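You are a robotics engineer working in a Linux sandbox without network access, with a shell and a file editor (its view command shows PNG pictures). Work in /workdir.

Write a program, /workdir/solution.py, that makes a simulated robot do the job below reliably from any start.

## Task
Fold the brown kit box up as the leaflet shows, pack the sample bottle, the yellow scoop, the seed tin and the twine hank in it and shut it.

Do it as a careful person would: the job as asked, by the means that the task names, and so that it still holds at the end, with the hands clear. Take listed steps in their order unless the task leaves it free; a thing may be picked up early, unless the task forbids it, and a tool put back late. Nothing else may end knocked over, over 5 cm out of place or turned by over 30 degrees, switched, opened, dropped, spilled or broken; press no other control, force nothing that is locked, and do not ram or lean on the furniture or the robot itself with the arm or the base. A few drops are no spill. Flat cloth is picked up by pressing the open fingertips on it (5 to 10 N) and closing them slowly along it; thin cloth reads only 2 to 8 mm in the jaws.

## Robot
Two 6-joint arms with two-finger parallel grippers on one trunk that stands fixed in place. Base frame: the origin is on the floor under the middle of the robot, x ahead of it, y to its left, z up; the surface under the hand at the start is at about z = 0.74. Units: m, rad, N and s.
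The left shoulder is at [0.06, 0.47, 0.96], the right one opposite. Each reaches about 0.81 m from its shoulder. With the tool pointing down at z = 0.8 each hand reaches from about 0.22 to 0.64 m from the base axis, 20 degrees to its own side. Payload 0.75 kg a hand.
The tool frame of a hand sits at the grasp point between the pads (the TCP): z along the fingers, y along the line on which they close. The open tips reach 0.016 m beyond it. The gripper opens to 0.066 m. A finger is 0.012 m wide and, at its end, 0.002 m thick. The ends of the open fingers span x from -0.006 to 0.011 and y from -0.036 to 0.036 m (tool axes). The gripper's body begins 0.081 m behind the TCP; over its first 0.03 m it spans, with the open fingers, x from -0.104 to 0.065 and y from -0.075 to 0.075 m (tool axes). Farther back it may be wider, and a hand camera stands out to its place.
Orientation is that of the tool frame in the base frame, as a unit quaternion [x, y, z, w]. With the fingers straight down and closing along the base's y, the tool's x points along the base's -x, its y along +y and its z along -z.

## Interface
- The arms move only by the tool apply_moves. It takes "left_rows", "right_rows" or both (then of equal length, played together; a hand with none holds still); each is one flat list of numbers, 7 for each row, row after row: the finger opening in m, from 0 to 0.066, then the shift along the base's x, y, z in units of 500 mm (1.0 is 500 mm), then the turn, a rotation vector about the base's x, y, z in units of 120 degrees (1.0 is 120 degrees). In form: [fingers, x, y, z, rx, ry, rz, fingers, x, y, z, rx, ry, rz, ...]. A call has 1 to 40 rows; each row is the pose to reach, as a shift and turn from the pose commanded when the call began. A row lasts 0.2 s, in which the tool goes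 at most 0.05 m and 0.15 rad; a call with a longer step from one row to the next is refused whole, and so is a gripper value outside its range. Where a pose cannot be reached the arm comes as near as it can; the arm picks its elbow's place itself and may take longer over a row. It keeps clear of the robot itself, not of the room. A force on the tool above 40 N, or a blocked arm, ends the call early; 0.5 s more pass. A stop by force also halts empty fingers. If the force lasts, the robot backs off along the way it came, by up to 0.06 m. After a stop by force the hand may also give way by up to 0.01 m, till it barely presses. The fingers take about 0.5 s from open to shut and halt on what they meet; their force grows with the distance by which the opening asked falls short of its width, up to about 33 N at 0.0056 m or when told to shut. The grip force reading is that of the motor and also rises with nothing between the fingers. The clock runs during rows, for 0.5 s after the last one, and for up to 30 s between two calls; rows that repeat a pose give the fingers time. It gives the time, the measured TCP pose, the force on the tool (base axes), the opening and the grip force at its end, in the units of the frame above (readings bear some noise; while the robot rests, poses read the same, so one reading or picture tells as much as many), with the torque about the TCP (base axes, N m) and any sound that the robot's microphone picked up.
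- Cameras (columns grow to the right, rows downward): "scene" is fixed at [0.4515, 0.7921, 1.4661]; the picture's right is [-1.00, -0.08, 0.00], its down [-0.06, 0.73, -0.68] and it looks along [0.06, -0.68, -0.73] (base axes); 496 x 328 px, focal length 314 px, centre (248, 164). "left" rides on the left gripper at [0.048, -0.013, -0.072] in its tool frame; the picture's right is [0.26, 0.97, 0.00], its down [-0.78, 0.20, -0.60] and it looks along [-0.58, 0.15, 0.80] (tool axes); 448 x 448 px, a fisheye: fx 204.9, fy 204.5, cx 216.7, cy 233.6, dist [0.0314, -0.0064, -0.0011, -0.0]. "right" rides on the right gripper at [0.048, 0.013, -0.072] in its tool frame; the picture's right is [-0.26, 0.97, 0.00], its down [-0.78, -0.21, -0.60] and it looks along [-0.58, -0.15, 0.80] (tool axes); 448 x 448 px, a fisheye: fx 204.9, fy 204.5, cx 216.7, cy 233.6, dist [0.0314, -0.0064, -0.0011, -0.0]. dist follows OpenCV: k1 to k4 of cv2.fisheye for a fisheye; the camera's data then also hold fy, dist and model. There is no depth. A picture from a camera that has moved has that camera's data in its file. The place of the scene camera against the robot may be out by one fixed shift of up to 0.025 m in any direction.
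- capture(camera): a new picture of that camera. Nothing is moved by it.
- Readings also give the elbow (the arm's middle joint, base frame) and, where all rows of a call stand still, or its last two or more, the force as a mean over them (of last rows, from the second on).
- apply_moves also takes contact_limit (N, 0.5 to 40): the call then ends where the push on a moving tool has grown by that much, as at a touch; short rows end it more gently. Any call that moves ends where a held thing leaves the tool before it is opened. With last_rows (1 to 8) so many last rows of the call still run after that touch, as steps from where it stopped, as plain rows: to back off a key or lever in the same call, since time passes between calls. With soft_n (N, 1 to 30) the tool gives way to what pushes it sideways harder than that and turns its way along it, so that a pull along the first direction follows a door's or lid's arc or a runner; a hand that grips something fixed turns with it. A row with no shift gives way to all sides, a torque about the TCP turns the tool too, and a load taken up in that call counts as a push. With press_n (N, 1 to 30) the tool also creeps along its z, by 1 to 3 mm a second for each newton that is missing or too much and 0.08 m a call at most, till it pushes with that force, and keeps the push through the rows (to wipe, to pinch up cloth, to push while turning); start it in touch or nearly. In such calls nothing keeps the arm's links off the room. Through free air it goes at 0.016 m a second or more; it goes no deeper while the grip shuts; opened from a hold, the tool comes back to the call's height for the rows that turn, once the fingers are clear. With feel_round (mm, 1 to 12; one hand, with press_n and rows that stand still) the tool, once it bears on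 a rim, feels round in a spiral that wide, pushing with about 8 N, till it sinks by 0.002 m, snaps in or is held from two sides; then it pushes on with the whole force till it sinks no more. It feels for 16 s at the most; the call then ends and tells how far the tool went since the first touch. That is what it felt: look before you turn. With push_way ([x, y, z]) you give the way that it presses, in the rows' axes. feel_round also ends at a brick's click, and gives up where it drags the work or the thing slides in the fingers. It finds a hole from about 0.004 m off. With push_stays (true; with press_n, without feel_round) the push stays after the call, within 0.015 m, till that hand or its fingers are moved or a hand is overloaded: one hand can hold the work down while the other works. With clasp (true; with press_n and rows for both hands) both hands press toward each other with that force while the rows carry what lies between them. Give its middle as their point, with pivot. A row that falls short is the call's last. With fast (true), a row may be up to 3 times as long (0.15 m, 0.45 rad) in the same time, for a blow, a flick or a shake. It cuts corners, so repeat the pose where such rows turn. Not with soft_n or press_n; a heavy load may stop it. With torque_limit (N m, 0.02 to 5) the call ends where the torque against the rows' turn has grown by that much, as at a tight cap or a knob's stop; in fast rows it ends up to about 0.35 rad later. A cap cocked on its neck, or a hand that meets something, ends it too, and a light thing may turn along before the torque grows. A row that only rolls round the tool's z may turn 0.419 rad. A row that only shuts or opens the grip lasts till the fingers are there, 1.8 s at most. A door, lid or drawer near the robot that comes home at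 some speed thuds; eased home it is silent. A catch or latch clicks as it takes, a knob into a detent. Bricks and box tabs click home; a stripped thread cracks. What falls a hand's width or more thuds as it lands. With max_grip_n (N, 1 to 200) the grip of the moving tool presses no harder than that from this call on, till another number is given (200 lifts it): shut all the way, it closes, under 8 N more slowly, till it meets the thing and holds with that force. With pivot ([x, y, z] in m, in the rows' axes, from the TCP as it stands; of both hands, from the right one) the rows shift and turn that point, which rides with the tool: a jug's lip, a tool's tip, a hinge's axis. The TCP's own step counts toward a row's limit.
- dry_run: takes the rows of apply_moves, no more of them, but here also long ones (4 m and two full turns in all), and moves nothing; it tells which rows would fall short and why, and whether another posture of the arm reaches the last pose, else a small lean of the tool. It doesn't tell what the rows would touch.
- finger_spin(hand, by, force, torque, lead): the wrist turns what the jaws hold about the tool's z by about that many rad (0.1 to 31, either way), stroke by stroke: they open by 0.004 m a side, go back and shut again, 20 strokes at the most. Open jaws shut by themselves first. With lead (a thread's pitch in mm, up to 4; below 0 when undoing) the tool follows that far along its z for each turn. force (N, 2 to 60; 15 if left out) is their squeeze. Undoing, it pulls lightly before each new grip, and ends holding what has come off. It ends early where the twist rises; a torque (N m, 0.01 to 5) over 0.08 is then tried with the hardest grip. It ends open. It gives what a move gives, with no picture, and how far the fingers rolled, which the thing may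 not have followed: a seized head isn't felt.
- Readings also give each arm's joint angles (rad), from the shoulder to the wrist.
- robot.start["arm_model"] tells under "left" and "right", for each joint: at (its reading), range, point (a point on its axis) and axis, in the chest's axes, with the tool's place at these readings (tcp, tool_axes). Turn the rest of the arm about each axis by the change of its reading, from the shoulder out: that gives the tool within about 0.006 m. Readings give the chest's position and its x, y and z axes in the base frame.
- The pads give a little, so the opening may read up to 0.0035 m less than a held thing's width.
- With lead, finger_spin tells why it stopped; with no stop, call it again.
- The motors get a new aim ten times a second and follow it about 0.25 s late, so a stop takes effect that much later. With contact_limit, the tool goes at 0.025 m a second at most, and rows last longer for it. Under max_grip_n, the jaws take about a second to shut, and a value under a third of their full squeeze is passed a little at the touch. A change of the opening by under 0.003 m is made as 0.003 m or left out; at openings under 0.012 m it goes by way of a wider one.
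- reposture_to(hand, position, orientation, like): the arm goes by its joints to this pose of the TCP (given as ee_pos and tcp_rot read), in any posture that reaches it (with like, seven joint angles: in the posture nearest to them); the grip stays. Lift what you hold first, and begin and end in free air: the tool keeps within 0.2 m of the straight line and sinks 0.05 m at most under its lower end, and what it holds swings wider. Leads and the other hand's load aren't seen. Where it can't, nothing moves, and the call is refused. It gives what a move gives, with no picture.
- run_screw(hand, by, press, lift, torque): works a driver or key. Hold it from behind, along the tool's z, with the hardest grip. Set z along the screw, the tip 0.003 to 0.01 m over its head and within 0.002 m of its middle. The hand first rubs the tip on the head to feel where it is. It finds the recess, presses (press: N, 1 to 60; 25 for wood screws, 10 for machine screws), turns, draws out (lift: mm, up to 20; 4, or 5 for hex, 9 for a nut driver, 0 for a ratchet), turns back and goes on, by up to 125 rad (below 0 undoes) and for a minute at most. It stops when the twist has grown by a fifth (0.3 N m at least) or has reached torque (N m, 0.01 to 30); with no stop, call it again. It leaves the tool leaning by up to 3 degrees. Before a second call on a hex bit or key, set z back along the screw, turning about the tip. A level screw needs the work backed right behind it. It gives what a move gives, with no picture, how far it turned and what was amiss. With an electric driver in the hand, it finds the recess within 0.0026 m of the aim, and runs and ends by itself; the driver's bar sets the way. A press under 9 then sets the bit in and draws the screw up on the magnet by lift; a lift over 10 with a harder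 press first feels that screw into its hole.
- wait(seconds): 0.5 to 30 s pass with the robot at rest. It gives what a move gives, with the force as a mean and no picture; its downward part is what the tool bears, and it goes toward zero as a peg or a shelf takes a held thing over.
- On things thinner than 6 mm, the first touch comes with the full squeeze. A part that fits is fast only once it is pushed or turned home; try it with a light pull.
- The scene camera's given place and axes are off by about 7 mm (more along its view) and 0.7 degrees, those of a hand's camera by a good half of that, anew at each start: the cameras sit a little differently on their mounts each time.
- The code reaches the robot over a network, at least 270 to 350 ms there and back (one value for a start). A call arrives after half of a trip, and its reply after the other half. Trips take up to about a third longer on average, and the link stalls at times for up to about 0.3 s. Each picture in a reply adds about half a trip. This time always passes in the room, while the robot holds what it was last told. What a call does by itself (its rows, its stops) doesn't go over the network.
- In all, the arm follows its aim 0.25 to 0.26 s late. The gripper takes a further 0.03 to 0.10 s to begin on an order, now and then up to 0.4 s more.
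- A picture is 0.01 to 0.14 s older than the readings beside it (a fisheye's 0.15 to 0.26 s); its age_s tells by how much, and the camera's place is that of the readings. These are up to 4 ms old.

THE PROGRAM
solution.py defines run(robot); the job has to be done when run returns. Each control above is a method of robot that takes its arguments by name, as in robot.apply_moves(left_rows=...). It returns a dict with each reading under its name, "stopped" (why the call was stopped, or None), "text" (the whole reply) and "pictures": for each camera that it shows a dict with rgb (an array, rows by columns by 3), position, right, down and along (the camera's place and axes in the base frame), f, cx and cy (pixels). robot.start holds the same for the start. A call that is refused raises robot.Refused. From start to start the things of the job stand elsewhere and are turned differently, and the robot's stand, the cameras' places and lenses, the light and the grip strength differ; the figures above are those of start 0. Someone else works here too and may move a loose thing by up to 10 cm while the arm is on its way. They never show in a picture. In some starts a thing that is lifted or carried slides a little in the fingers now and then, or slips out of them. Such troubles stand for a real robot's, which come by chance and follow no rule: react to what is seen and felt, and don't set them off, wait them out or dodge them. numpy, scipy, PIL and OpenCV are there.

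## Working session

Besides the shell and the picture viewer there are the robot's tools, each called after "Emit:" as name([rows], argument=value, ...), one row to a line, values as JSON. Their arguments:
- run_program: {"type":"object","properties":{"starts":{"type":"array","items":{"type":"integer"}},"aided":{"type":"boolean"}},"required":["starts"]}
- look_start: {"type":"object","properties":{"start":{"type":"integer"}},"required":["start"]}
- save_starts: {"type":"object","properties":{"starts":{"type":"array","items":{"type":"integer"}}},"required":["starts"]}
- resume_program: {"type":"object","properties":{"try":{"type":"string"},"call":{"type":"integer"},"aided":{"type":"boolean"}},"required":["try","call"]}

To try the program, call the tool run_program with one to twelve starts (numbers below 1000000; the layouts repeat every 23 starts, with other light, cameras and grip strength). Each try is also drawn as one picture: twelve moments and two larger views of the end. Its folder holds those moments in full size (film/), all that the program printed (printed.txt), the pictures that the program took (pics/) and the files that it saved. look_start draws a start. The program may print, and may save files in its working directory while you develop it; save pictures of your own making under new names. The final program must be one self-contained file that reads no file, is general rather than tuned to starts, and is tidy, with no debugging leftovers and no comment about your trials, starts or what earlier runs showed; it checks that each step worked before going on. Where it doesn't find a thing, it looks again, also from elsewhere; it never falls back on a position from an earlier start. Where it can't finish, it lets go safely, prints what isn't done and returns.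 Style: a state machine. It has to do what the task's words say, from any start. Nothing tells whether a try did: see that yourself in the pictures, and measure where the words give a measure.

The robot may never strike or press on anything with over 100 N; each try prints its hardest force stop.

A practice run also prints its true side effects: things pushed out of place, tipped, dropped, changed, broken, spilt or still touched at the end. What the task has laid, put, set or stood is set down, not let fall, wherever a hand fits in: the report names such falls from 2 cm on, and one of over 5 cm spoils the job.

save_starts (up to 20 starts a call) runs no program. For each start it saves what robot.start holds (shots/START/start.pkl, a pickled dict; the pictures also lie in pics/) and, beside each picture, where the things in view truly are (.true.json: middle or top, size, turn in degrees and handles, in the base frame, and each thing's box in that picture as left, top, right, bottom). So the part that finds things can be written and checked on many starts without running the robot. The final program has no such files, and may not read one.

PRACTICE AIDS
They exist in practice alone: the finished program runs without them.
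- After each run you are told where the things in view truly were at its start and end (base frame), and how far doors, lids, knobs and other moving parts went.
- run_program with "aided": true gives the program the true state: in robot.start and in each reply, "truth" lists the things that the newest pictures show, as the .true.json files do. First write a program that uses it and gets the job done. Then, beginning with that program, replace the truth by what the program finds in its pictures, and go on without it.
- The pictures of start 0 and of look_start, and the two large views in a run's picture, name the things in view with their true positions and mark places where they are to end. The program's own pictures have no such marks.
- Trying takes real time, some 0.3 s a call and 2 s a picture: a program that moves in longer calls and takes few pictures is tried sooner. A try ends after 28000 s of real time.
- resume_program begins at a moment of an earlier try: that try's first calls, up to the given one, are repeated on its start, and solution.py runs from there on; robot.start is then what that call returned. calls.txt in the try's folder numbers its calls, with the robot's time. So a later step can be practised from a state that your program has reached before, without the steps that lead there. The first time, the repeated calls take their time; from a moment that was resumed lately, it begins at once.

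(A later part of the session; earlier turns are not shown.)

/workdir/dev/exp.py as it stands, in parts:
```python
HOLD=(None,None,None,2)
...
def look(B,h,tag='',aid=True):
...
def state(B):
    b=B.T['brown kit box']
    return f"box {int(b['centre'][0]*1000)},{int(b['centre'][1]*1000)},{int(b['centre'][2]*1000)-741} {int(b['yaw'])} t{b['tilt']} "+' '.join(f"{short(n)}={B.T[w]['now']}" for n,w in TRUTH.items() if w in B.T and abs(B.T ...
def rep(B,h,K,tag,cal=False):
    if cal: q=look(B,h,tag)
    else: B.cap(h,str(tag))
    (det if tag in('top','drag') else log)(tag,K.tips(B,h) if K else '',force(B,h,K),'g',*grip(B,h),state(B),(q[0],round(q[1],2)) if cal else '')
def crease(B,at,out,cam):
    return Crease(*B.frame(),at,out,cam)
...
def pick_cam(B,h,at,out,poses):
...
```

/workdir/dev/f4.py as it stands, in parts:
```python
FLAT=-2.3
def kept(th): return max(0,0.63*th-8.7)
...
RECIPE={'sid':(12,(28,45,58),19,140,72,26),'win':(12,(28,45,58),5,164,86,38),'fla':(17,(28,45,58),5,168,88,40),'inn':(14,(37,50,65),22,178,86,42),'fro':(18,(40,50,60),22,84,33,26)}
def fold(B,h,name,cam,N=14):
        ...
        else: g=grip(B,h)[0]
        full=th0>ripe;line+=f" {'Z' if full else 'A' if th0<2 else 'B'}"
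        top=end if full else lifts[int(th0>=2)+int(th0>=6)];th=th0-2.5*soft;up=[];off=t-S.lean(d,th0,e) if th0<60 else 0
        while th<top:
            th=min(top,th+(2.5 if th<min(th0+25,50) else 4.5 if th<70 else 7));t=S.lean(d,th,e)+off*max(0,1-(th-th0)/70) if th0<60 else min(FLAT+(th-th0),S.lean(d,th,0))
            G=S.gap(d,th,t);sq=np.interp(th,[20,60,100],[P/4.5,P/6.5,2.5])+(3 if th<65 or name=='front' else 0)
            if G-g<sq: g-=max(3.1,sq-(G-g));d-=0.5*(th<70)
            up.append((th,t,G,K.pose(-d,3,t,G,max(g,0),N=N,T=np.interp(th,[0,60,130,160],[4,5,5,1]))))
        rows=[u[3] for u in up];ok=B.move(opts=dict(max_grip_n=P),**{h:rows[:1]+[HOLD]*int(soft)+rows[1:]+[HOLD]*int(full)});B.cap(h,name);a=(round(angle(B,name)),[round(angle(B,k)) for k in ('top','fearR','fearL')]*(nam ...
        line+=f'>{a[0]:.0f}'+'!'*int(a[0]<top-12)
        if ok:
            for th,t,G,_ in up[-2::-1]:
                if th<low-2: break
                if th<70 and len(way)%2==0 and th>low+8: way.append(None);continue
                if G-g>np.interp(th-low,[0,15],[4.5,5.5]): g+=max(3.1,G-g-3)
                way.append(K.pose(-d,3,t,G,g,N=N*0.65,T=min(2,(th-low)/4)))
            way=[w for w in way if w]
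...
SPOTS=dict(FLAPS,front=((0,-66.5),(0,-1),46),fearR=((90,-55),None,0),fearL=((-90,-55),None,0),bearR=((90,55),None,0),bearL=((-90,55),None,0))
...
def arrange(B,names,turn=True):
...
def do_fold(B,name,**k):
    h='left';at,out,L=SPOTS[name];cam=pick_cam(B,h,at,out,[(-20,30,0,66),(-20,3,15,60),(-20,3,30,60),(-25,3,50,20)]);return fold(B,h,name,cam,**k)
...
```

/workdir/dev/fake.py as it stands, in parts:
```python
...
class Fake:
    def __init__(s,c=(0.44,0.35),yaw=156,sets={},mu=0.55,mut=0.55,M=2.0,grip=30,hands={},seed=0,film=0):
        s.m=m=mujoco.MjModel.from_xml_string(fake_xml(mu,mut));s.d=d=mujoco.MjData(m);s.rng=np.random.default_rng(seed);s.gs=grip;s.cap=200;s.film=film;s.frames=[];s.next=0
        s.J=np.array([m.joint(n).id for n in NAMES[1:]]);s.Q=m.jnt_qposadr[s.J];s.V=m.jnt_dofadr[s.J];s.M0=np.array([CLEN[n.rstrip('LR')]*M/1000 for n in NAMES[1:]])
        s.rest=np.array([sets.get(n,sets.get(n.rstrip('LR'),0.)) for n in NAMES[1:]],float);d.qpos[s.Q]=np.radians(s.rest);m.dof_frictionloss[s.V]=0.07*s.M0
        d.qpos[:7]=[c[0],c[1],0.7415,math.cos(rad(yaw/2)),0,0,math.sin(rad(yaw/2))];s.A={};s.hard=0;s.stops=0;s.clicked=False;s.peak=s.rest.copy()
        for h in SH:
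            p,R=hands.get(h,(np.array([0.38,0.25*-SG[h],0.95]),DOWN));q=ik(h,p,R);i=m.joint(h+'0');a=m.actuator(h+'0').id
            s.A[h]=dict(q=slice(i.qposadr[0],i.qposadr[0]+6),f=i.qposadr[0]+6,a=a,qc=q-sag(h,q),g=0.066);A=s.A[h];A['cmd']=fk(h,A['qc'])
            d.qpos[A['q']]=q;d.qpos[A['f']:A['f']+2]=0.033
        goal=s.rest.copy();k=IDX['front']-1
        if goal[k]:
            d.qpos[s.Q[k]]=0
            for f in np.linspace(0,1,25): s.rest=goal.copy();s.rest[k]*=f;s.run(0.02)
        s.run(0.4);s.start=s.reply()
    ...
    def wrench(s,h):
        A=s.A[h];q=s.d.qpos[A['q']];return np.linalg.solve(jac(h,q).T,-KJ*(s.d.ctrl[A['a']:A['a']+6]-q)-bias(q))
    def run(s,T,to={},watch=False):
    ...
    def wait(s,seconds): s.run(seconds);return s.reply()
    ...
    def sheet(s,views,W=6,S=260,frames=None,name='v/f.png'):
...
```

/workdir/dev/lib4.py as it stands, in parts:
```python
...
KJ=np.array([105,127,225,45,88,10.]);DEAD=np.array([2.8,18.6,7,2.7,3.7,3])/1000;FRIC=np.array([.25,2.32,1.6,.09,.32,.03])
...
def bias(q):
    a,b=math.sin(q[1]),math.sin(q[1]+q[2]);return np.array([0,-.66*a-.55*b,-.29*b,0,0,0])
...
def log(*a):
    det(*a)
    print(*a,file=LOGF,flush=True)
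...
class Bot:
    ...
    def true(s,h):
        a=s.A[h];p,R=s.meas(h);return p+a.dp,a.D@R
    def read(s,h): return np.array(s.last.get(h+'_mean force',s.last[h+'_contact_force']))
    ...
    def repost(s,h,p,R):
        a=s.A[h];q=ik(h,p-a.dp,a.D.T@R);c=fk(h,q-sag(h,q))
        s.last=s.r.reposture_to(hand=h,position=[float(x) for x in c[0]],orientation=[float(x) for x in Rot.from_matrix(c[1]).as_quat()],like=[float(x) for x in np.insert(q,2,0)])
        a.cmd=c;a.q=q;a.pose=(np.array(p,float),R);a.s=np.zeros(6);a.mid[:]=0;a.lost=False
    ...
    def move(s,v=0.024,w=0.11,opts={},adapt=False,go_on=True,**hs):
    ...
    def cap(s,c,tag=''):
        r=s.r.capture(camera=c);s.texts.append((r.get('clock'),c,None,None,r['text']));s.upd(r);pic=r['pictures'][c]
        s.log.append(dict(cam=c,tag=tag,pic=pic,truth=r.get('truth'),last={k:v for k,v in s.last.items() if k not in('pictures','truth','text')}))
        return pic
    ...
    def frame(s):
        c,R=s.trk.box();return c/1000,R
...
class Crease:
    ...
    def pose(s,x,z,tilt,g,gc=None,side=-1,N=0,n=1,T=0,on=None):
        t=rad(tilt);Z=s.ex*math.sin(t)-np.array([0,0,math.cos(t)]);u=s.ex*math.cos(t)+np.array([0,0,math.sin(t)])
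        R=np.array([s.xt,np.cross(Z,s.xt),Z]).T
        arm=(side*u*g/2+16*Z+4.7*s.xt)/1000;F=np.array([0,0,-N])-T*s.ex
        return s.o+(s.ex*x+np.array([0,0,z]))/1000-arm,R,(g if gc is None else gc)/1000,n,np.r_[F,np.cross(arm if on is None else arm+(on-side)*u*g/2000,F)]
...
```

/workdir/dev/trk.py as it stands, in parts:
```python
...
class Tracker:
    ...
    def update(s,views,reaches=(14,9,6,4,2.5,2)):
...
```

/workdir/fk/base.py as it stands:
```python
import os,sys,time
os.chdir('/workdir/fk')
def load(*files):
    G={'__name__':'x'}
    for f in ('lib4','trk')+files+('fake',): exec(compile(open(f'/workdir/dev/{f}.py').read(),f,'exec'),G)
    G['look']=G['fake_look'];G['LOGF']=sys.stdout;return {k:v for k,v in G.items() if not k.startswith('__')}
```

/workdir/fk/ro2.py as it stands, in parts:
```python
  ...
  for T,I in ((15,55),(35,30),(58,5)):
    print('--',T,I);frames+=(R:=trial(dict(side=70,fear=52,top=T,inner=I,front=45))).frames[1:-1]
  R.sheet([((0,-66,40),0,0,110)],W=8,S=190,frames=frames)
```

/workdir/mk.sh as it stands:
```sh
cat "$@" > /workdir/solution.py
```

View /workdir/v/f.png

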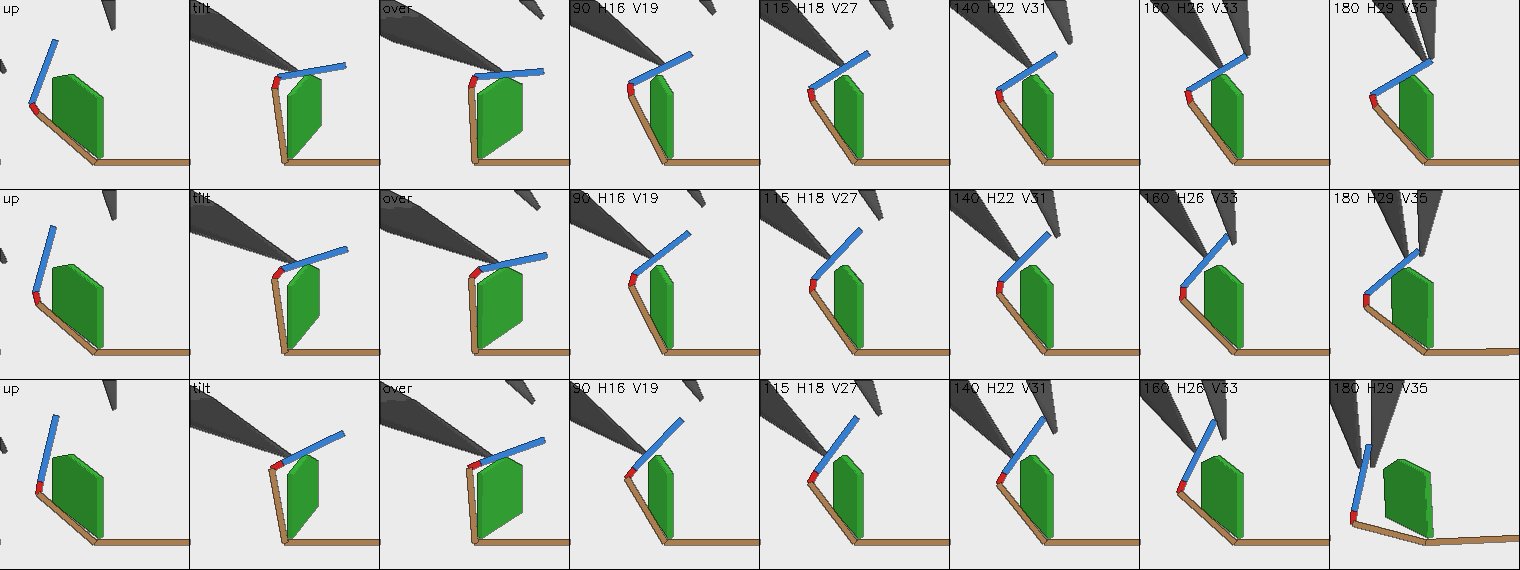

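```bash
cd /workdir
python3 - <<'EOF'
s=open('dev/fake.py').read()
s=s.replace("-KJ*(s.d.ctrl[A['a']:A['a']+6]-q)-bias(q))","-KJ*(s.d.ctrl[A['a']:A['a']+6]-q-0.1*s.d.qvel[A['q'].start-1:A['q'].stop-1])-bias(q))")
open('dev/fake.py','w').write(s)
EOF
sed -i 's/side=70,fear=52/side=88,fear=55/' fk/ro2.py
python3 fk/ro2.py | sed 's/ flap-Rf[^ ]*//g; s/ [^ ]*fearL[^ ]*//g; s/ feL=[0-9]*//'
```

```text
-- 15 55
0 [[-18.9, 21.5], [47.1, 21.5]] 66.0 0.0 fro=40 top=15 inn=55 siR=71 feR=66 up0 front-fearR:1 
up [[-62.5, 36.6], [3.5, 36.7]] 66.0 0.1 fro=86 top=16 inn=55 siR=75 feR=89 up0 front-fearR:1 front-Lf1:10 top-Lf1:1 
tilt [[-38.1, 87.0], [4.2, 36.4]] 66.0 0.0 fro=83 top=15 inn=55 siR=77 feR=88 up1 front-fearR:1 front-Lf1:13 
over [[-24.7, 67.9], [1.5, 36.4]] 40.9 2.9 fro=87 top=15 inn=55 siR=77 feR=89 up1 front-fearR:1 front-Lf1:12 
90 H10 V5 [[-35.8, 51.3], [1.7, 33.9]] 41.4 4.7 fro=87 top=23 inn=73 siR=78 feR=89 up0 front-fearR:1 front-Lf1:9 inner-Lf-1:4 
115 H9 V9 [[-33.5, 40.6], [1.5, 33.6]] 35.7 5.7 fro=87 top=27 inn=86 siR=81 feR=89 up-0 front-Lf1:9 top-fearR:2 inner-fearR:2 inner-Lf-1:7 
140 H10 V13 [[-27.6, 34.3], [1.1, 32.6]] 28.7 12.9 fro=88 top=31 inn=98 siR=83 feR=89 up-0 front-Lf1:17 top-fearR:3 inner-fearR:4 inner-Lf-1:13 
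160 H10 V15 [[-19.7, 27.0], [0.2, 26.8]] 19.9 17.4 fro=89 top=38 inn=114 siR=86 feR=90 up-0 front-fearR:1 front-Lf1:21 top-fearR:8 inner-fearR:8 inner-Lf-1:18 
180 H8 V17 [[-9.2, 19.0], [-0.6, 19.3]] 8.6 26.7 fro=90 top=56 inn=124 siR=89 feR=90 up-0 front-fearR:2 front-Lf1:30 top-fearR:3 inner-fearR:9 inner-Lf-1:24 
open [[-30.4, 4.4], [2.1, 4.9]] 32.5 8.3 fro=85 top=39 inn=99 siR=88 feR=89 up-0 front-fearR:1 front-Lf1:11 inner-Lf-1:6 
-- 35 30
0 [[-21.1, 21.5], [44.9, 21.5]] 66.0 0.0 fro=40 top=35 inn=30 siR=71 feR=66 up0 front-fearR:1 
up [[-61.4, 37.3], [4.6, 37.5]] 66.0 0.1 fro=85 top=35 inn=30 siR=78 feR=88 up0 front-Lf1:12 
tilt [[-38.6, 86.8], [3.7, 36.1]] 66.0 0.0 fro=84 top=35 inn=30 siR=78 feR=88 up1 front-fearR:1 front-Lf1:12 
over [[-23.7, 67.6], [2.5, 36.2]] 40.9 2.9 fro=85 top=35 inn=30 siR=79 feR=89 up1 front-fearR:1 front-Lf1:12 
90 H10 V6 [[-36.8, 50.2], [1.5, 34.5]] 41.4 4.6 fro=87 top=50 inn=45 siR=82 feR=92 up0 front-Lf1:10 top-fearR:2 inner-Lf-1:5 
115 H9 V10 [[-36.4, 39.6], [1.7, 33.5]] 38.6 5.2 fro=87 top=60 inn=52 siR=85 feR=91 up-0 front-Lf1:9 top-fearR:2 inner-Lf-1:8 
140 H11 V12 [[-27.6, 30.6], [1.5, 28.8]] 29.2 13.8 fro=86 top=71 inn=62 siR=87 feR=89 up-0 front-Lf1:18 top-fearR:3 inner-Lf-1:13 
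160 H11 V14 [[-19.3, 25.5], [0.6, 25.3]] 19.9 17.4 fro=87 top=73 inn=82 siR=88 feR=90 up-0 front-fearR:1 front-Lf1:22 top-fearR:3 inner-fearR:2 inner-Lf-1:16 
180 H10 V15 [[-9.7, 18.4], [-0.8, 18.7]] 8.9 27.8 fro=90 top=91 inn=90 siR=91 feR=90 up-0 front-fearR:2 front-Lf1:25 top-fearR:2 inner-fearR:7 inner-Lf-1:23 CLICK
open [[-30.3, 3.1], [-0.7, 3.5]] 29.6 0.0 fro=90 top=90 inn=90 siR=91 feR=90 up-0 base-Lf-1:7 front-fearR:1 front-Lf1:1 CLICK
-- 58 5
0 [[-23.0, 21.5], [43.0, 21.5]] 66.0 0.0 fro=40 top=58 inn=5 siR=71 feR=66 up0 front-fearR:1 
up [[-60.7, 37.1], [5.3, 37.4]] 66.0 0.1 fro=84 top=56 inn=5 siR=80 feR=91 up0 front-Lf1:13 inner-fearR:2 
tilt [[-38.0, 86.8], [4.3, 36.2]] 66.0 0.0 fro=82 top=57 inn=5 siR=81 feR=88 up1 front-Lf1:14 inner-fearR:1 
over [[-23.1, 68.0], [3.2, 36.6]] 41.0 3.5 fro=83 top=57 inn=5 siR=82 feR=89 up1 front-Lf1:14 top-fearR:1 
90 H10 V6 [[-39.5, 47.5], [-0.3, 34.1]] 41.4 4.6 fro=90 top=79 inn=10 siR=90 feR=90 up0 front-fearR:1 front-Lf1:8 inner-Lf-1:4 
115 H8 V10 [[-38.9, 37.6], [-0.4, 33.7]] 38.7 5.5 fro=90 top=91 inn=14 siR=90 feR=90 up-0 front-fearR:1 front-Lf1:9 top-fearR:3 inner-Lf-1:8 
140 H7 V13 [[-30.6, 30.3], [-0.5, 30.2]] 30.1 12.0 fro=90 top=96 inn=28 siR=90 feR=90 up-0 front-fearR:1 front-Lf1:15 top-fearR:22 inner-Lf-1:16 
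160 H7 V15 [[-20.2, 27.0], [-0.4, 26.7]] 19.8 17.2 fro=90 top=96 inn=53 siR=90 feR=90 up-0 front-fearR:1 front-Lf1:19 top-fearR:23 inner-Lf-1:20 
180 H6 V17 [[-9.7, 21.0], [-0.7, 21.3]] 9.0 27.9 fro=90 top=91 inn=90 siR=90 feR=90 up-0 front-fearR:2 front-Lf1:30 top-fearR:3 inner-fearR:7 inner-Lf-1:26 CLICK
open [[-20.0, 3.1], [9.2, 3.8]] 29.2 0.0 fro=90 top=90 inn=90 siR=90 feR=90 up-0 base-Lf-1:11 front-fearR:1 CLICK
```

View /workdir/v/f.png

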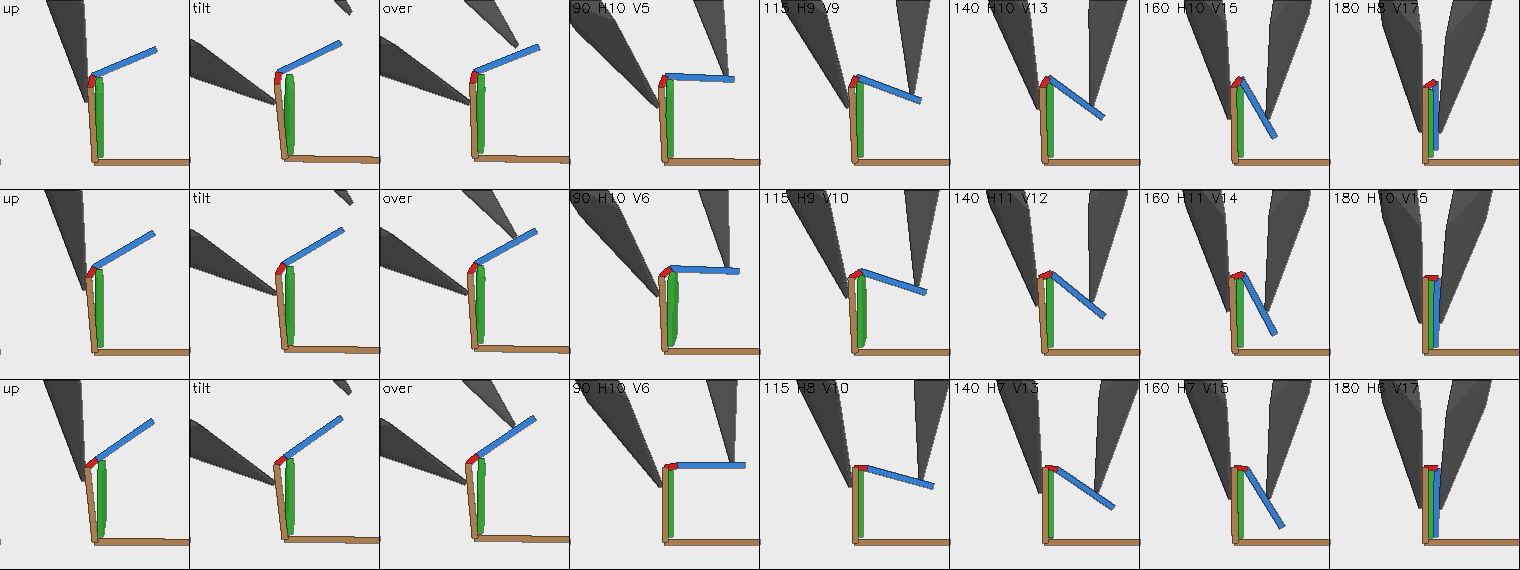

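```bash
cd /workdir
cat > fk/t2.py <<'EOF'
from base import *
globals().update(load('exp','f4','g1'));G=do_fold.__globals__;G['DETF']=sys.stdout;G['LOGF']=open(os.devnull,'w')
R=Fake(c=(0.48,0.31),yaw=55);B=Bot(R);B.said={};look(B,'left');do_fold(B,'sideR')
RECIPE['sid']=(16,(28,45,58),19,168,80,42);R.film=0.6;do_fold(B,'sideR');print(state(B));R.frames=R.frames[8:32];R.sheet([((90,0,25),-90,0,130)],W=8,S=190)
EOF
python3 fk/t2.py | cut -c1-170
```

```text
sideR psi64 r0.48
  0.1 I[-20.2, 2.9] s0 12:0,-1,14 [7.7, 9.6, 9.7, 9.6] -> 28 0 [] (47.2, 0.0) 18:3,1,14 [-11.6, 3.7] 20 
  0.1 I[-20.1, 2.9] s0 12:0,-1,14 [6.4, 9.6, 9.7, 9.5] -> 28 0 [] (47.2, 0.0) 18:3,1,14 [-12.0, 3.7] 20 
  0.1 I[-20.1, 2.9] s0 12:0,-1,14 [6.4, 9.6, 9.7, 9.5] -> 28 0 [] (47.2, 0.0) 18:3,1,14 [-12.0, 3.7] 20 
  0.1 I[-20.1, 2.9] s0 12:0,-1,14 [6.4, 9.6, 9.7, 9.5] -> 28 0 [] (47.2, 0.0) 17:3,1,14 [-12.0, 3.7] 20 
  0.1 I[-20.1, 2.9] s0 12:0,-1,14 [6.3, 9.6, 9.7, 9.5] -> 28 0 [] (47.2, 0.0) 17:3,1,14 [-12.0, 3.7] 20 
  0.1 I[-20.1, 2.9] s0 12:0,-1,14 [6.4, 9.6, 9.7, 9.5] -> 28 0 [] (47.2, 0.0) 17:3,1,14 [-12.0, 3.7] 20 
  0.1 I[-20.1, 2.9] s0 12:0,-1,14 [6.4, 9.6, 9.7, 9.5] -> 28 0 [] (47.2, 0.0) 17:3,1,14 [-12.0, 3.7] 20 
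  0.1 I[-20.1, 2.9] s0 12:0,-1,14 [6.4, 9.6, 9.7, 9.5] -> 28 0 [] (47.2, 0.0) 17:3,2,14 [-11.8, 3.7] 20 
  0.1 I[-20.1, 2.9] s0 12:0,-1,14 [6.3, 9.6, 9.7, 9.5] -> 28 0 [] (47.2, 0.0) 16:3,2,14 [-11.8, 3.7] 20 
  0.1 I[-20.1, 2.9] s0 12:0,-1,14 [6.3, 9.6, 9.7, 9.5] -> 28 0 [] (47.2, 0.0) 16:3,2,14 [-11.8, 3.7] 20 
sideR psi64 r0.48 0 A>0! 0 A>0! 0 A>0! 0 A>0! 0 A>0! 0 A>0! 0 A>0! 0 A>0! 0 A>0! 0 A>0! = 0 in 133s
sideR psi66 r0.47
  0.1 I[-19.5, 2.9] s-0 12:1,-1,14 [7.2, 9.4, 9.3, 9.3] -> 28 0 [] (43.6, 0.0) 16:2,2,14 [-10.6, 3.7] 21 
  0.1 I[-20.3, 2.9] s0 12:0,-1,14 [6.7, 9.6, 9.7, 9.6] -> 28 0 [] (44.2, 0.0) 16:2,2,14 [-12.3, 3.7] 20 
  0.1 I[-20.3, 2.9] s0 12:0,-1,14 [6.7, 9.6, 9.7, 9.6] -> 28 0 [] (44.2, 0.0) 16:2,2,14 [-12.3, 3.7] 20 
  0.1 I[-20.3, 2.9] s0 12:0,-1,14 [6.7, 9.6, 9.7, 9.6] -> 28 0 [] (44.2, 0.0) 16:2,2,14 [-12.4, 3.7] 20 
  0.1 I[-20.3, 2.9] s0 12:0,-1,14 [6.7, 9.6, 9.7, 9.6] -> 28 0 [] (44.2, 0.0) 16:2,2,14 [-12.3, 3.7] 20 
  0.1 I[-20.3, 2.9] s0 12:0,-1,14 [6.7, 9.6, 9.7, 9.6] -> 28 0 [] (44.2, 0.0) 15:2,2,14 [-12.4, 3.7] 20 
  0.1 I[-20.3, 2.9] s0 12:0,-1,14 [6.6, 9.6, 9.7, 9.6] -> 28 0 [] (44.2, 0.0) 15:2,2,14 [-12.3, 3.7] 20 
  0.1 I[-20.3, 2.9] s0 12:0,-1,14 [6.6, 9.6, 9.7, 9.6] -> 28 0 [] (44.2, 0.0) 14:2,2,14 [-12.4, 3.7] 20 
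  0.1 I[-20.3, 2.9] s0 12:0,-1,14 [6.6, 9.6, 9.7, 9.6] -> 28 0 [] (44.2, 0.0) 14:2,3,14 [-12.3, 3.7] 20 
  0.1 I[-20.2, 2.9] s0 12:0,-1,14 [6.6, 9.6, 9.7, 9.6] -> 28 0 [] (44.3, 0.0) 13:2,3,14 [-12.4, 3.7] 20 
sideR psi66 r0.47 0 A>0! 0 A>0! 0 A>0! 0 A>0! 0 A>0! 0 A>0! 0 A>0! 0 A>0! 0 A>0! 0 A>0! = 0 in 133s
box 417,248,0 50 t0 
```

View /workdir/v/f.png

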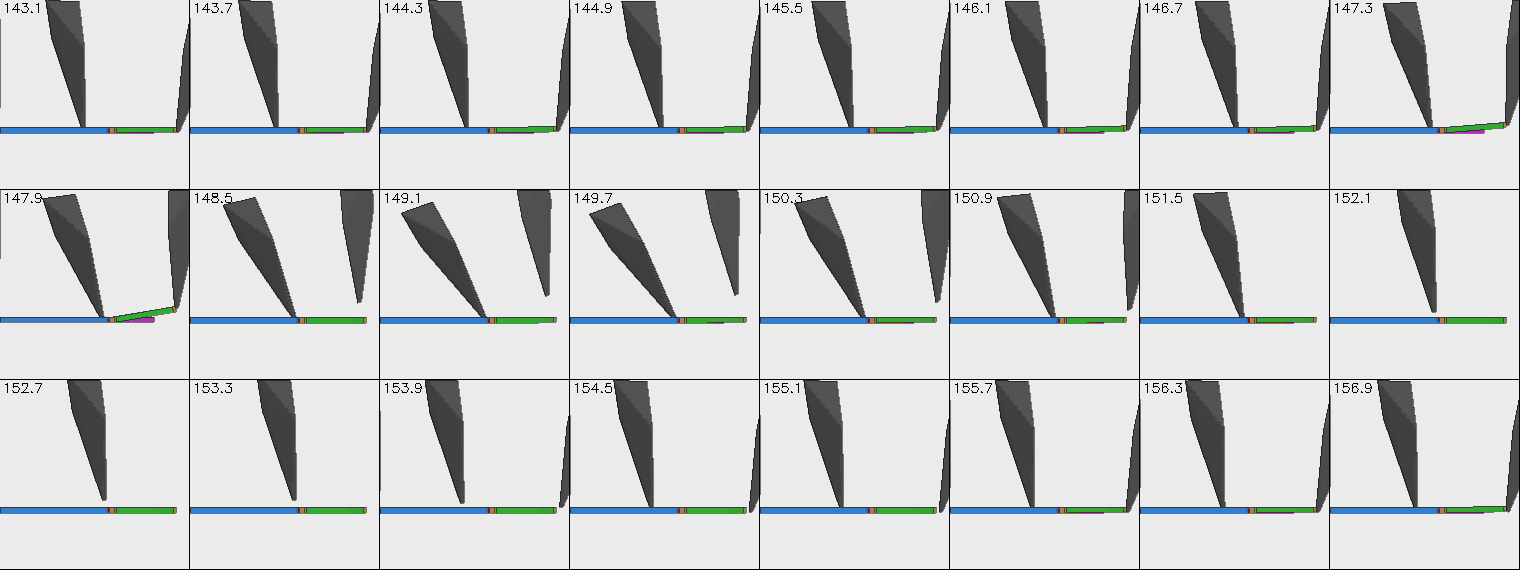

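```bash
cd /workdir && sed -i 's/mu=0.55,mut=0.55/mu=0.6,mut=0.8/' dev/fake.py && cat > fk/t2.py <<'EOF'
from base import *
globals().update(load('exp','f4','g1'));G=do_fold.__globals__;G['DETF']=sys.stdout;G['LOGF']=open(os.devnull,'w')
R=Fake(c=(0.48,0.31),yaw=55);B=Bot(R);B.said={};look(B,'left');do_fold(B,'sideR',N=17)
RECIPE['sid']=(16,(28,45,58),19,168,0,42);R.film=0.6;do_fold(B,'sideR');print(state(B));R.frames=R.frames[8:32];R.sheet([((90,0,25),-90,0,130)],W=8,S=190)
EOF
python3 fk/t2.py | cut -c1-170 | head -12
```

```text
sideR psi64 r0.48
  0.1 I[-20.2, 2.9] s0 15:0,-1,17 [8.5, 15.0] -> 28 10 [] (53.3, 0.0) 18:3,3,17 [-17.3, 3.6] 17 
  8.7 I[-19.3, 2.9] s-0 15:1,-0,17 [5.7] -> 58 16 [] (45.4, 0.0) 21:3,2,17 [-16.9, 4.0] 33 
  16.2 I[-21.0, 2.9] s0 15:0,-1,17 [] -> 58 38 [] (49.4, 5.4) 15:4,5,17 [-17.4, 3.9] 26 
  18.2 I[-21.9, 2.9] s0 15:0,-1,17 [] -> 58 44 [] (49.0, 2.6) 17:5,3,17 [-17.5, 3.8] 24 
  20.1 I[-22.2, 2.9] s0 15:0,-1,17 [] -> 140 27 [] (8.4, 0.0) 18:4,1,17 [-17.9, 4.5] 50 
  27.7 I[-24.5, 2.9] s0 15:0,-1,17 [] -> 140 68 [] (39.2, 12.0) 26:7,3,24 [-18.6, 4.6] 51 
  36.2 I[-26.4, 2.9] s0 15:0,-1,17 [] -> 140 136 [] (14.2, 4.1) 19:4,1,18 [-24.0, 4.6] 50 
sideR psi64 r0.48 0 A>10! 9 B>16! 16 B>38! 18 B>44! 20 Z>27! 28 Z>68! 36 Z>136 = 76 in 86s
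sideR psi71 r0.45
  74.8 I[-42.4, 2.9] s0 12:0,-1,14 [] -> 168 137 [] (10.9, 8.4) 20:5,6,23 [-30.5, 16.7] 40 
sideR psi71 r0.45 75 Z>137! = 78 in 14s
```

```bash
cd /workdir && sed -i 's/mu=0.6,mut=0.8,M=2.0/mu=0.6,mut=0.75,M=1.3/' dev/fake.py && python3 fk/t2.py | cut -c1-170 | head -12
```

```text
sideR psi64 r0.48
  0.1 I[-20.2, 2.9] s0 15:0,-1,17 [8.4, 14.0] -> 28 26 [] (57.5, 9.8) 21:5,0,16 [-16.1, 3.6] 17 
  8.6 I[-18.6, 2.9] s-0 15:1,-1,17 [5.7] -> 58 44 [] (48.0, 4.7) 21:5,1,17 [-13.6, 4.1] 33 
  19.2 I[-21.4, 2.9] s0 15:0,-1,17 [] -> 140 70 [] (38.7, 12.0) 26:7,4,24 [-15.6, 4.6] 51 
  38.9 I[-26.5, 2.9] s0 15:0,-1,17 [] -> 140 137 [] (14.7, 7.7) 18:4,0,17 [-22.7, 4.6] 50 
sideR psi64 r0.48 0 A>26 9 B>44! 19 Z>70! 39 Z>137 = 77 in 50s
sideR psi67 r0.47
  75.9 I[-42.8, 2.9] s0 12:0,-1,14 [] -> 168 138 [] (10.3, 7.8) 19:4,5,22 [-30.9, 17.0] 39 
sideR psi67 r0.47 76 Z>138! = 79 in 14s
box 459,286,0 54 t0 siR=78.6
```

View /workdir/v/f.png

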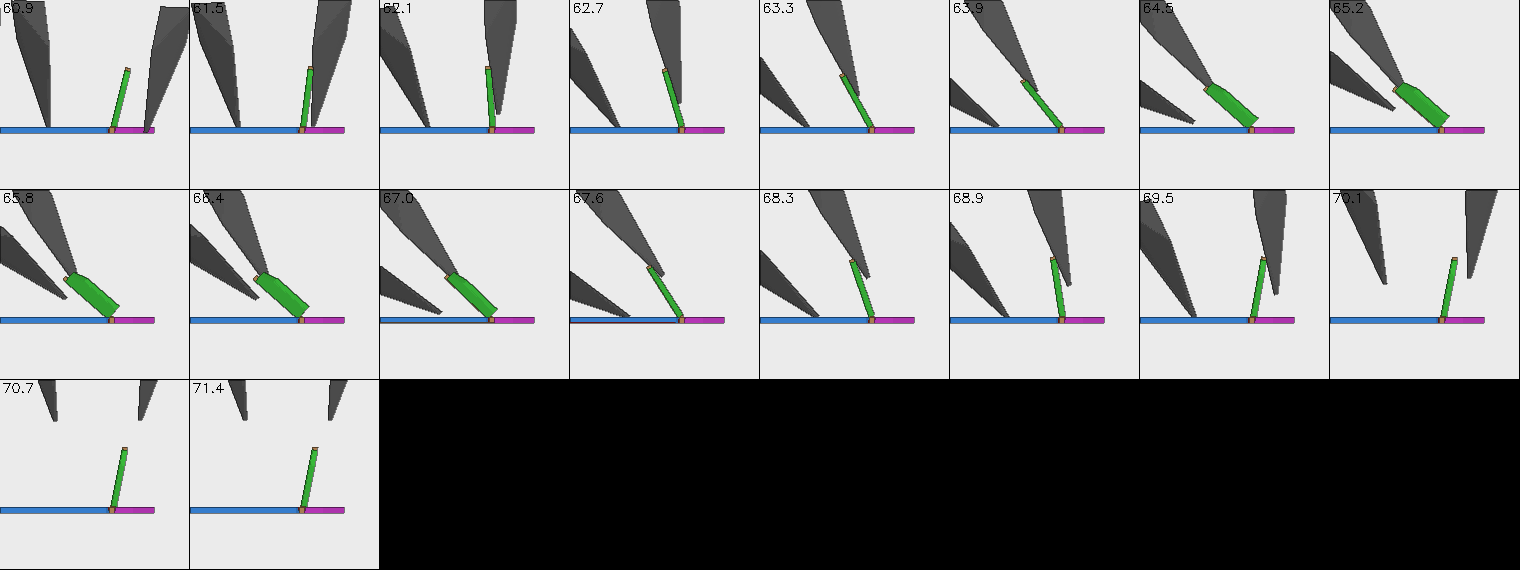

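```bash
cd /workdir && grep -n "box 4" runs/039_start17/out.txt | head -3; awk '$2>120 && $2<175' runs/039_start17/calls.txt | tr '\n' ';' | cut -c1-900; cat runs/039_start17/out.txt | cut -c1-150
```

```text
3:box 452,370,1 155 t0  129.3
56 121.2 s apply_moves;57 129.3 s apply_moves;58 129.6 s capture;59 132.6 s reposture_to;60 134.2 s apply_moves;61 134.6 s capture;62 138.0 s apply_moves;63 140.9 s apply_moves;64 141.2 s capture;65 148.4 s apply_moves;66 148.8 s capture;67 153.0 s apply_moves;68 153.4 s capture;69 157.3 s apply_moves;70 157.6 s capture;71 160.6 s apply_moves;72 160.9 s capture;73 167.6 s apply_moves;74 167.9 s capture;75 169.4 s apply_moves;76 170.9 s reposture_to;77 173.0 s apply_moves;78 173.3 s capture;
sideL psi119 r0.37 0 A>30 13 B>57 27 Z>141 = 75 in 44s
sideR psi63 r0.47 0 A>31 12 B>61 22 Z>141 = 75 in 45s
box 452,370,1 155 t0  129.3
  ! right hand out of reach, approached as far as the arm can: row 9 (row 9: joint 2 at its end (1 is at the shoulder); short by 0.011 m and 0.017 rad
pin (134, 0.788235294117647) [ 1. -1. -0.] 28:6,10,25 r0.70
fearR 114.9 (23.8, 0.1) 17:3,4,19 = 60.7 turned 0 in 15s
  ! row 9 (left hand): the force on the tool passed its limit a 29
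fearL -1.3 (63.5, 0.3) 7:-7,1,6 = 43.8 turned 6 in 15s
  ! row 2 (left hand): the force on the tool passed its limit a 16
  ! row 31 (left hand): the force on the tool passed its limit  36
inner psi72 r0.42 0 A>36 4 B>48 12 B>60 19 B>61 16 B>63 25 Z>72! 3 B>16! 16 B>26! 26 Z>87! 3 B>20! = 20 in 163s
  ! right hand out of reach, approached as far as the arm can: row 8 (row 8: joint 2 at its end (1 is at the shoulder); short by 0.012 m and 0.0 rad) 
```

```bash
cd /workdir && cat > dev/g2.py <<'EOF'
def job(B):
    h='left';B.cap('scene');p,R=B.true(h);B.repost(h,np.array([0.45,0.36,0.92]),R);rep(B,h,None,'top',1);log(state(B))
    RECIPE['sid']=(22,(28,45,58),19,168,0,38)
    for n in ('sideR','sideL'): arrange(B,[n]);do_fold(B,n,N=12);log(state(B))
EOF
bash mk.sh dev/lib4.py dev/trk.py dev/exp.py dev/f4.py dev/g1.py dev/g2.py
```

```text
(no output)
```

Emit:
resume_program(try="039_start17", call=58, aided=true)

```text
start 17: the program ran to its end; ended at 136 s after 5 calls; force stops 0; side effects: none; picture: runs/041_start17/film.png
truly, at the start (base frame, m): brown kit box middle [0.467, 0.322, 0.741], turned 29.0 degrees; sample bottle middle [0.611, -0.046, 0.759], turned -109.0 degrees; brown kit box inside top [0.466, 0.323, 0.743], turned 29.0 degrees; yellow scoop middle [0.576, -0.147, 0.759], turned -109.0 degrees; seed tin middle [0.534, -0.011, 0.759], turned -109.0 degrees; twine hank middle [0.498, -0.115, 0.759], turned -109.0 degrees; brown kit box left front ear middle [0.403, 0.183, 0.741], turned to -0.0 degrees (shut 90.0, open 0.0); brown kit box left side middle [0.359, 0.262, 0.741], turned to 0.0 degrees (shut 90.0, open 0.0); brown kit box front wall middle [0.51, 0.245, 0.741], turned to -0.0 degrees (shut 90.0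, open 0.0); brown kit box wall top middle [0.522, 0.223, 0.741], turned to -0.0 degrees (shut 90.0, open 0.0); brown kit box inner wall middle [0.534, 0.202, 0.741], turned to -0.0 degrees (shut 90.0, open 0.0); brown kit box left back ear middle [0.317, 0.338, 0.741], turned to 0.0 degrees (shut 90.0, open 0.0); brown kit box back wall middle [0.424, 0.399, 0.741], turned to -0.0 degrees (shut 90.0, open 0.0); brown kit box left lid wing middle [0.283, 0.418, 0.741], turned to 0.0 degrees (shut 90.0, open 0.0); brown kit box right front ear middle [0.618, 0.303, 0.741], turned to -0.0 degrees (shut 90.0, open 0.0); brown kit box right side middle [0.574, 0.382, 0.741], turned to 0.0 degrees (shut 90.0, open 0.0)
truly, at the end (base frame, m): brown kit box middle [0.452, 0.37, 0.742], turned 155.0 degrees; sample bottle middle [0.611, -0.046, 0.759], turned -109.0 degrees; brown kit box inside top [0.452, 0.368, 0.743], turned 155.0 degrees; yellow scoop middle [0.576, -0.147, 0.759], turned -109.0 degrees; seed tin middle [0.534, -0.011, 0.759], turned -109.0 degrees; twine hank middle [0.498, -0.115, 0.759], turned -109.0 degrees; brown kit box right side middle [0.355, 0.414, 0.762], turned to 75.0 degrees (shut 90.0, open 0.0); brown kit box right back ear middle [0.318, 0.334, 0.762], turned to -0.1 degrees (shut 90.0, open 0.0); brown kit box right front ear middle [0.392, 0.496, 0.762], turned to -0.1 degrees (shut 90.0, open 0.0); brown kit box back wall middle [0.416, 0.289, 0.742], turned to 0.0 degrees (shut 90.0, open 0.0); brown kit box right lid wing middle [0.277, 0.258, 0.742], turned to 0.0 degrees (shut 90.0, open 0.0); brown kit box front wall middle [0.489, 0.45, 0.742], turned to 0.2 degrees (shut 90.0, open 0.0); brown kit box wall top middle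 [0.499, 0.472, 0.742], turned to -0.0 degrees (shut 90.0, open 0.0); brown kit box lid middle [0.381, 0.214, 0.742], turned to -0.0 degrees (shut 90.0, open 0.0); brown kit box inner wall middle [0.509, 0.495, 0.742], turned to -0.0 degrees (shut 90.0, open 0.0); brown kit box left side middle [0.55, 0.325, 0.762], turned to 74.6 degrees (shut 90.0, open 0.0)
truly, parts that move: brown kit box left front ear turns from 90 (shut) to 0 (open) degrees: -0 at the start, -8.4 to -0 on the way, -1.3 at the end; brown kit box left side turns from 90 (shut) to 0 (open) degrees: 0 at the start, 0 to 140.6 on the way, 74.6 at the end; brown kit box front wall turns from 90 (shut) to 0 (open) degrees: -0 at the start, -0 to 0.2 on the way, 0.2 at the end; brown kit box wall top turns from 90 (shut) to 0 (open) degrees: -0 at the start, -0 to -0 on the way, -0 at the end; brown kit box inner wall turns from 90 (shut) to 0 (open) degrees: -0 at the start, -0 to -0 on the way, -0 at the end; brown kit box left back ear turns from 90 (shut) to 0 (open) degrees: 0 at the start, -8.6 to 0 on the way, -1.3 at the end; brown kit box back wall turns from 90 (shut) to 0 (open) degrees: -0 at the start, -0.1 to -0 on the way, 0 at the end; brown kit box left lid wing turns from 90 (shut) to 0 (open) degrees: 0 at the start, 0 to 0 on the way, 0 at the end
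```

```bash
cd /workdir && cat runs/041_start17/det.txt | cut -c1-200
```

```text
mount left [ 3.  -0.2  0.3] 1.09 0.48
top  13:-13,4,-1 g 35.9 0.0 box 452,370,1 155 t0 siR=75.0 siL=74.6 feL=-1.3 beL=-1.3 (134, 0.89)
box 452,370,1 155 t0 
arrange sideR (0.48+0.37j) 105 [1.0]
v=0.012,**{h:[pose(fr,20,36),pose(fr,20,0)+(3,),HOLD]});w=grip(B,h)
    ~~~~~~^^^^^^^^^^^^^^^^^^^^^^^^^^^^^^^^^^^^^^^^^^^^^^^^^^^^^^^^
  File "solution.py", line 99, in move
    if q is None or (q>HI).any() or (q<LO).any() or abs(q[4])<0.2: raise RuntimeError(f'unreachable {h} {p} {q}')
                                                                   ^^^^^^^^^^^^^^^^^^^^^^^^^^^^^^^^^^^^^^^^^^^^^^
RuntimeError: unreachable left [0.3442 0.398  0.7766] [0.2221 0.1955 2.5058 0.2116 0.1997 1.1806]
```

```bash
cd /workdir && sed -i "s/for n in ('sideR','sideL'): arrange(B,\[n\]);do_fold(B,n,N=12);log(state(B))/do_fold(B,'sideR',N=12);log(state(B))/" dev/g2.py && bash mk.sh dev/lib4.py dev/trk.py dev/exp.py dev/f4.py dev/g1.py dev/g2.py
```

```text
(no output)
```

Emit:
resume_program(try="039_start17", call=58, aided=true)

```text
start 17: the program ran to its end; ended at 152 s after 11 calls; force stops 0; side effects: none; picture: runs/042_start17/film.png
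truly, at the start (base frame, m): brown kit box middle [0.467, 0.322, 0.741], turned 29.0 degrees; sample bottle middle [0.611, -0.046, 0.759], turned -109.0 degrees; brown kit box inside top [0.466, 0.323, 0.743], turned 29.0 degrees; yellow scoop middle [0.576, -0.147, 0.759], turned -109.0 degrees; seed tin middle [0.534, -0.011, 0.759], turned -109.0 degrees; twine hank middle [0.498, -0.115, 0.759], turned -109.0 degrees; brown kit box left front ear middle [0.403, 0.183, 0.741], turned to -0.0 degrees (shut 90.0, open 0.0); brown kit box left side middle [0.359, 0.262, 0.741], turned to 0.0 degrees (shut 90.0, open 0.0); brown kit box front wall middle [0.51, 0.245, 0.741], turned to -0.0 degrees (shut 90.0, open 0.0); brown kit box wall top middle [0.522, 0.223, 0.741], turned to -0.0 degrees (shut 90.0, open 0.0); brown kit box inner wall middle [0.534, 0.202, 0.741], turned to -0.0 degrees (shut 90.0, open 0.0); brown kit box left back ear middle [0.317, 0.338, 0.741], turned to 0.0 degrees (shut 90.0, open 0.0); brown kit box back wall middle [0.424, 0.399, 0.741], turned to -0.0 degrees (shut 90.0, open 0.0); brown kit box left lid wing middle [0.283, 0.418, 0.741], turned to 0.0 degrees (shut 90.0, open 0.0); brown kit box right front ear middle [0.618, 0.303, 0.741], turned to -0.0 degrees (shut 90.0, open 0.0); brown kit box right side middle [0.574, 0.382, 0.741], turned to 0.0 degrees (shut 90.0, open 0.0)
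truly, at the end (base frame, m): brown kit box middle [0.468, 0.365, 0.742], turned 155.0 degrees; sample bottle middle [0.611, -0.046, 0.759], turned -109.0 degrees; brown kit box inside top [0.467, 0.363, 0.743], turned 155.0 degrees; yellow scoop middle [0.576, -0.147, 0.759], turned -109.0 degrees; seed tin middle [0.534, -0.011, 0.759], turned -109.0 degrees; twine hank middle [0.498, -0.115, 0.759], turned -109.0 degrees; brown kit box right side middle [0.373, 0.409, 0.763], turned to 81.0 degrees (shut 90.0, open 0.0); brown kit box right front ear middle [0.41, 0.491, 0.763], turned to -1.4 degrees (shut 90.0, open 0.0); brown kit box right back ear middle [0.335, 0.33, 0.763], turned to -1.3 degrees (shut 90.0, open 0.0); brown kit box front wall middle [0.505, 0.445, 0.742], turned to 0.1 degrees (shut 90.0, open 0.0); brown kit box back wall middle [0.431, 0.285, 0.742], turned to 0.0 degrees (shut 90.0, open 0.0); brown kit box wall top middle [0.516, 0.468, 0.742], turned to -0.0 degrees (shut 90.0, open 0.0); brown kit box inner wall middle [0.526, 0.49, 0.742], turned to -0.0 degrees (shut 90.0, open 0.0); brown kit box right lid wing middle [0.292, 0.255, 0.742], turned to 0.0 degrees (shut 90.0, open 0.0); brown kit box lid middle [0.396, 0.21, 0.742], turned to -0.0 degrees (shut 90.0, open 0.0); brown kit box left side middle [0.565, 0.32, 0.762], turned to 74.5 degrees (shut 90.0, open 0.0)
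truly, parts that move: brown kit box left front ear turns from 90 (shut) to 0 (open) degrees: -0 at the start, -1.3 to -0 on the way, -1.3 at the end; brown kit box left side turns from 90 (shut) to 0 (open) degrees: 0 at the start, 0 to 74.6 on the way, 74.5 at the end; brown kit box front wall turns from 90 (shut) to 0 (open) degrees: -0 at the start, -0 to 0.2 on the way, 0.1 at the end; brown kit box wall top turns from 90 (shut) to 0 (open) degrees: -0 at the start, -0 to -0 on the way, -0 at the end; brown kit box inner wall turns from 90 (shut) to 0 (open) degrees: -0 at the start, -0 to -0 on the way, -0 at the end; brown kit box left back ear turns from 90 (shut) to 0 (open) degrees: 0 at the start, -1.3 to 0 on the way, -1.3 at the end; brown kit box back wall turns from 90 (shut) to 0 (open) degrees: -0 at the start, -0 to 0.1 on the way, 0 at the end; brown kit box left lid wing turns from 90 (shut) to 0 (open) degrees: 0 at the start, 0 to 0 on the way, 0 at the end
```

```bash
cd /workdir && cat runs/042_start17/det.txt | cut -c1-200
```

```text
mount left [ 3.2 -0.4 -0.1] 1.1 0.5
top  14:-14,5,-2 g 35.9 0.0 box 452,370,1 155 t0 siR=75.0 siL=74.6 feL=-1.3 beL=-1.3 (128, 0.85)
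box 452,370,1 155 t0 
sideR psi166 r0.31
  74.9 I[-35.6, 2.6] s0 20:5,2,21 [] -> 168 143 [] (7.8, 9.4) 26:12,2,21 [-31.8, 2.0] 51 
sideR psi166 r0.31 75 Z>143! = 81 in 16s
box 468,365,1 155 t0 siR=81.0 feR=-1.4 beR=-1.3 siL=74.5
```

```bash
cd /workdir && python3 - <<'EOF'
s=open('dev/f4.py').read()
s=s.replace("+[HOLD]*int(full)});B.cap(h,name)","+[HOLD]*int(full)});DWELL and B.r.wait(seconds=DWELL);B.cap(h,name)").replace("FLAT=-2.3","FLAT=-2.3;DWELL=0")
open('dev/f4.py','w').write(s)
EOF
cat > dev/g2.py <<'EOF'
def job(B):
    global DWELL
    h='left';B.cap('scene');p,R=B.true(h);B.repost(h,np.array([0.45,0.36,0.92]),R);rep(B,h,None,'top',1);log(state(B))
    RECIPE['sid']=(12,(28,45,58),19,140,0,24);DWELL=20
    do_fold(B,'sideR',N=12);log(state(B))
    at,out,L=SPOTS['sideR'];K=crease(B,at,out,pick_cam(B,h,at,out,[(-20,30,0,66)]))
    for u in (16,20,-8,-18):
        B.move(v=0.006,left=[K.pose(6,55,0,40,side=0),K.pose(6,36,0,40,side=0),K.pose(u+20*(-1)**(u<0)-2,36,0,40,side=0),HOLD]);rep(B,h,K,'pushed')
        B.move(v=0.003,left=[K.pose(6,36,0,40,side=0),HOLD]);rep(B,h,K,'back',1);K=crease(B,at,out,K.xt@B.frame()[1][:,:2])
EOF
bash mk.sh dev/lib4.py dev/trk.py dev/exp.py dev/f4.py dev/g1.py dev/g2.py
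```

```text
(no output)
```

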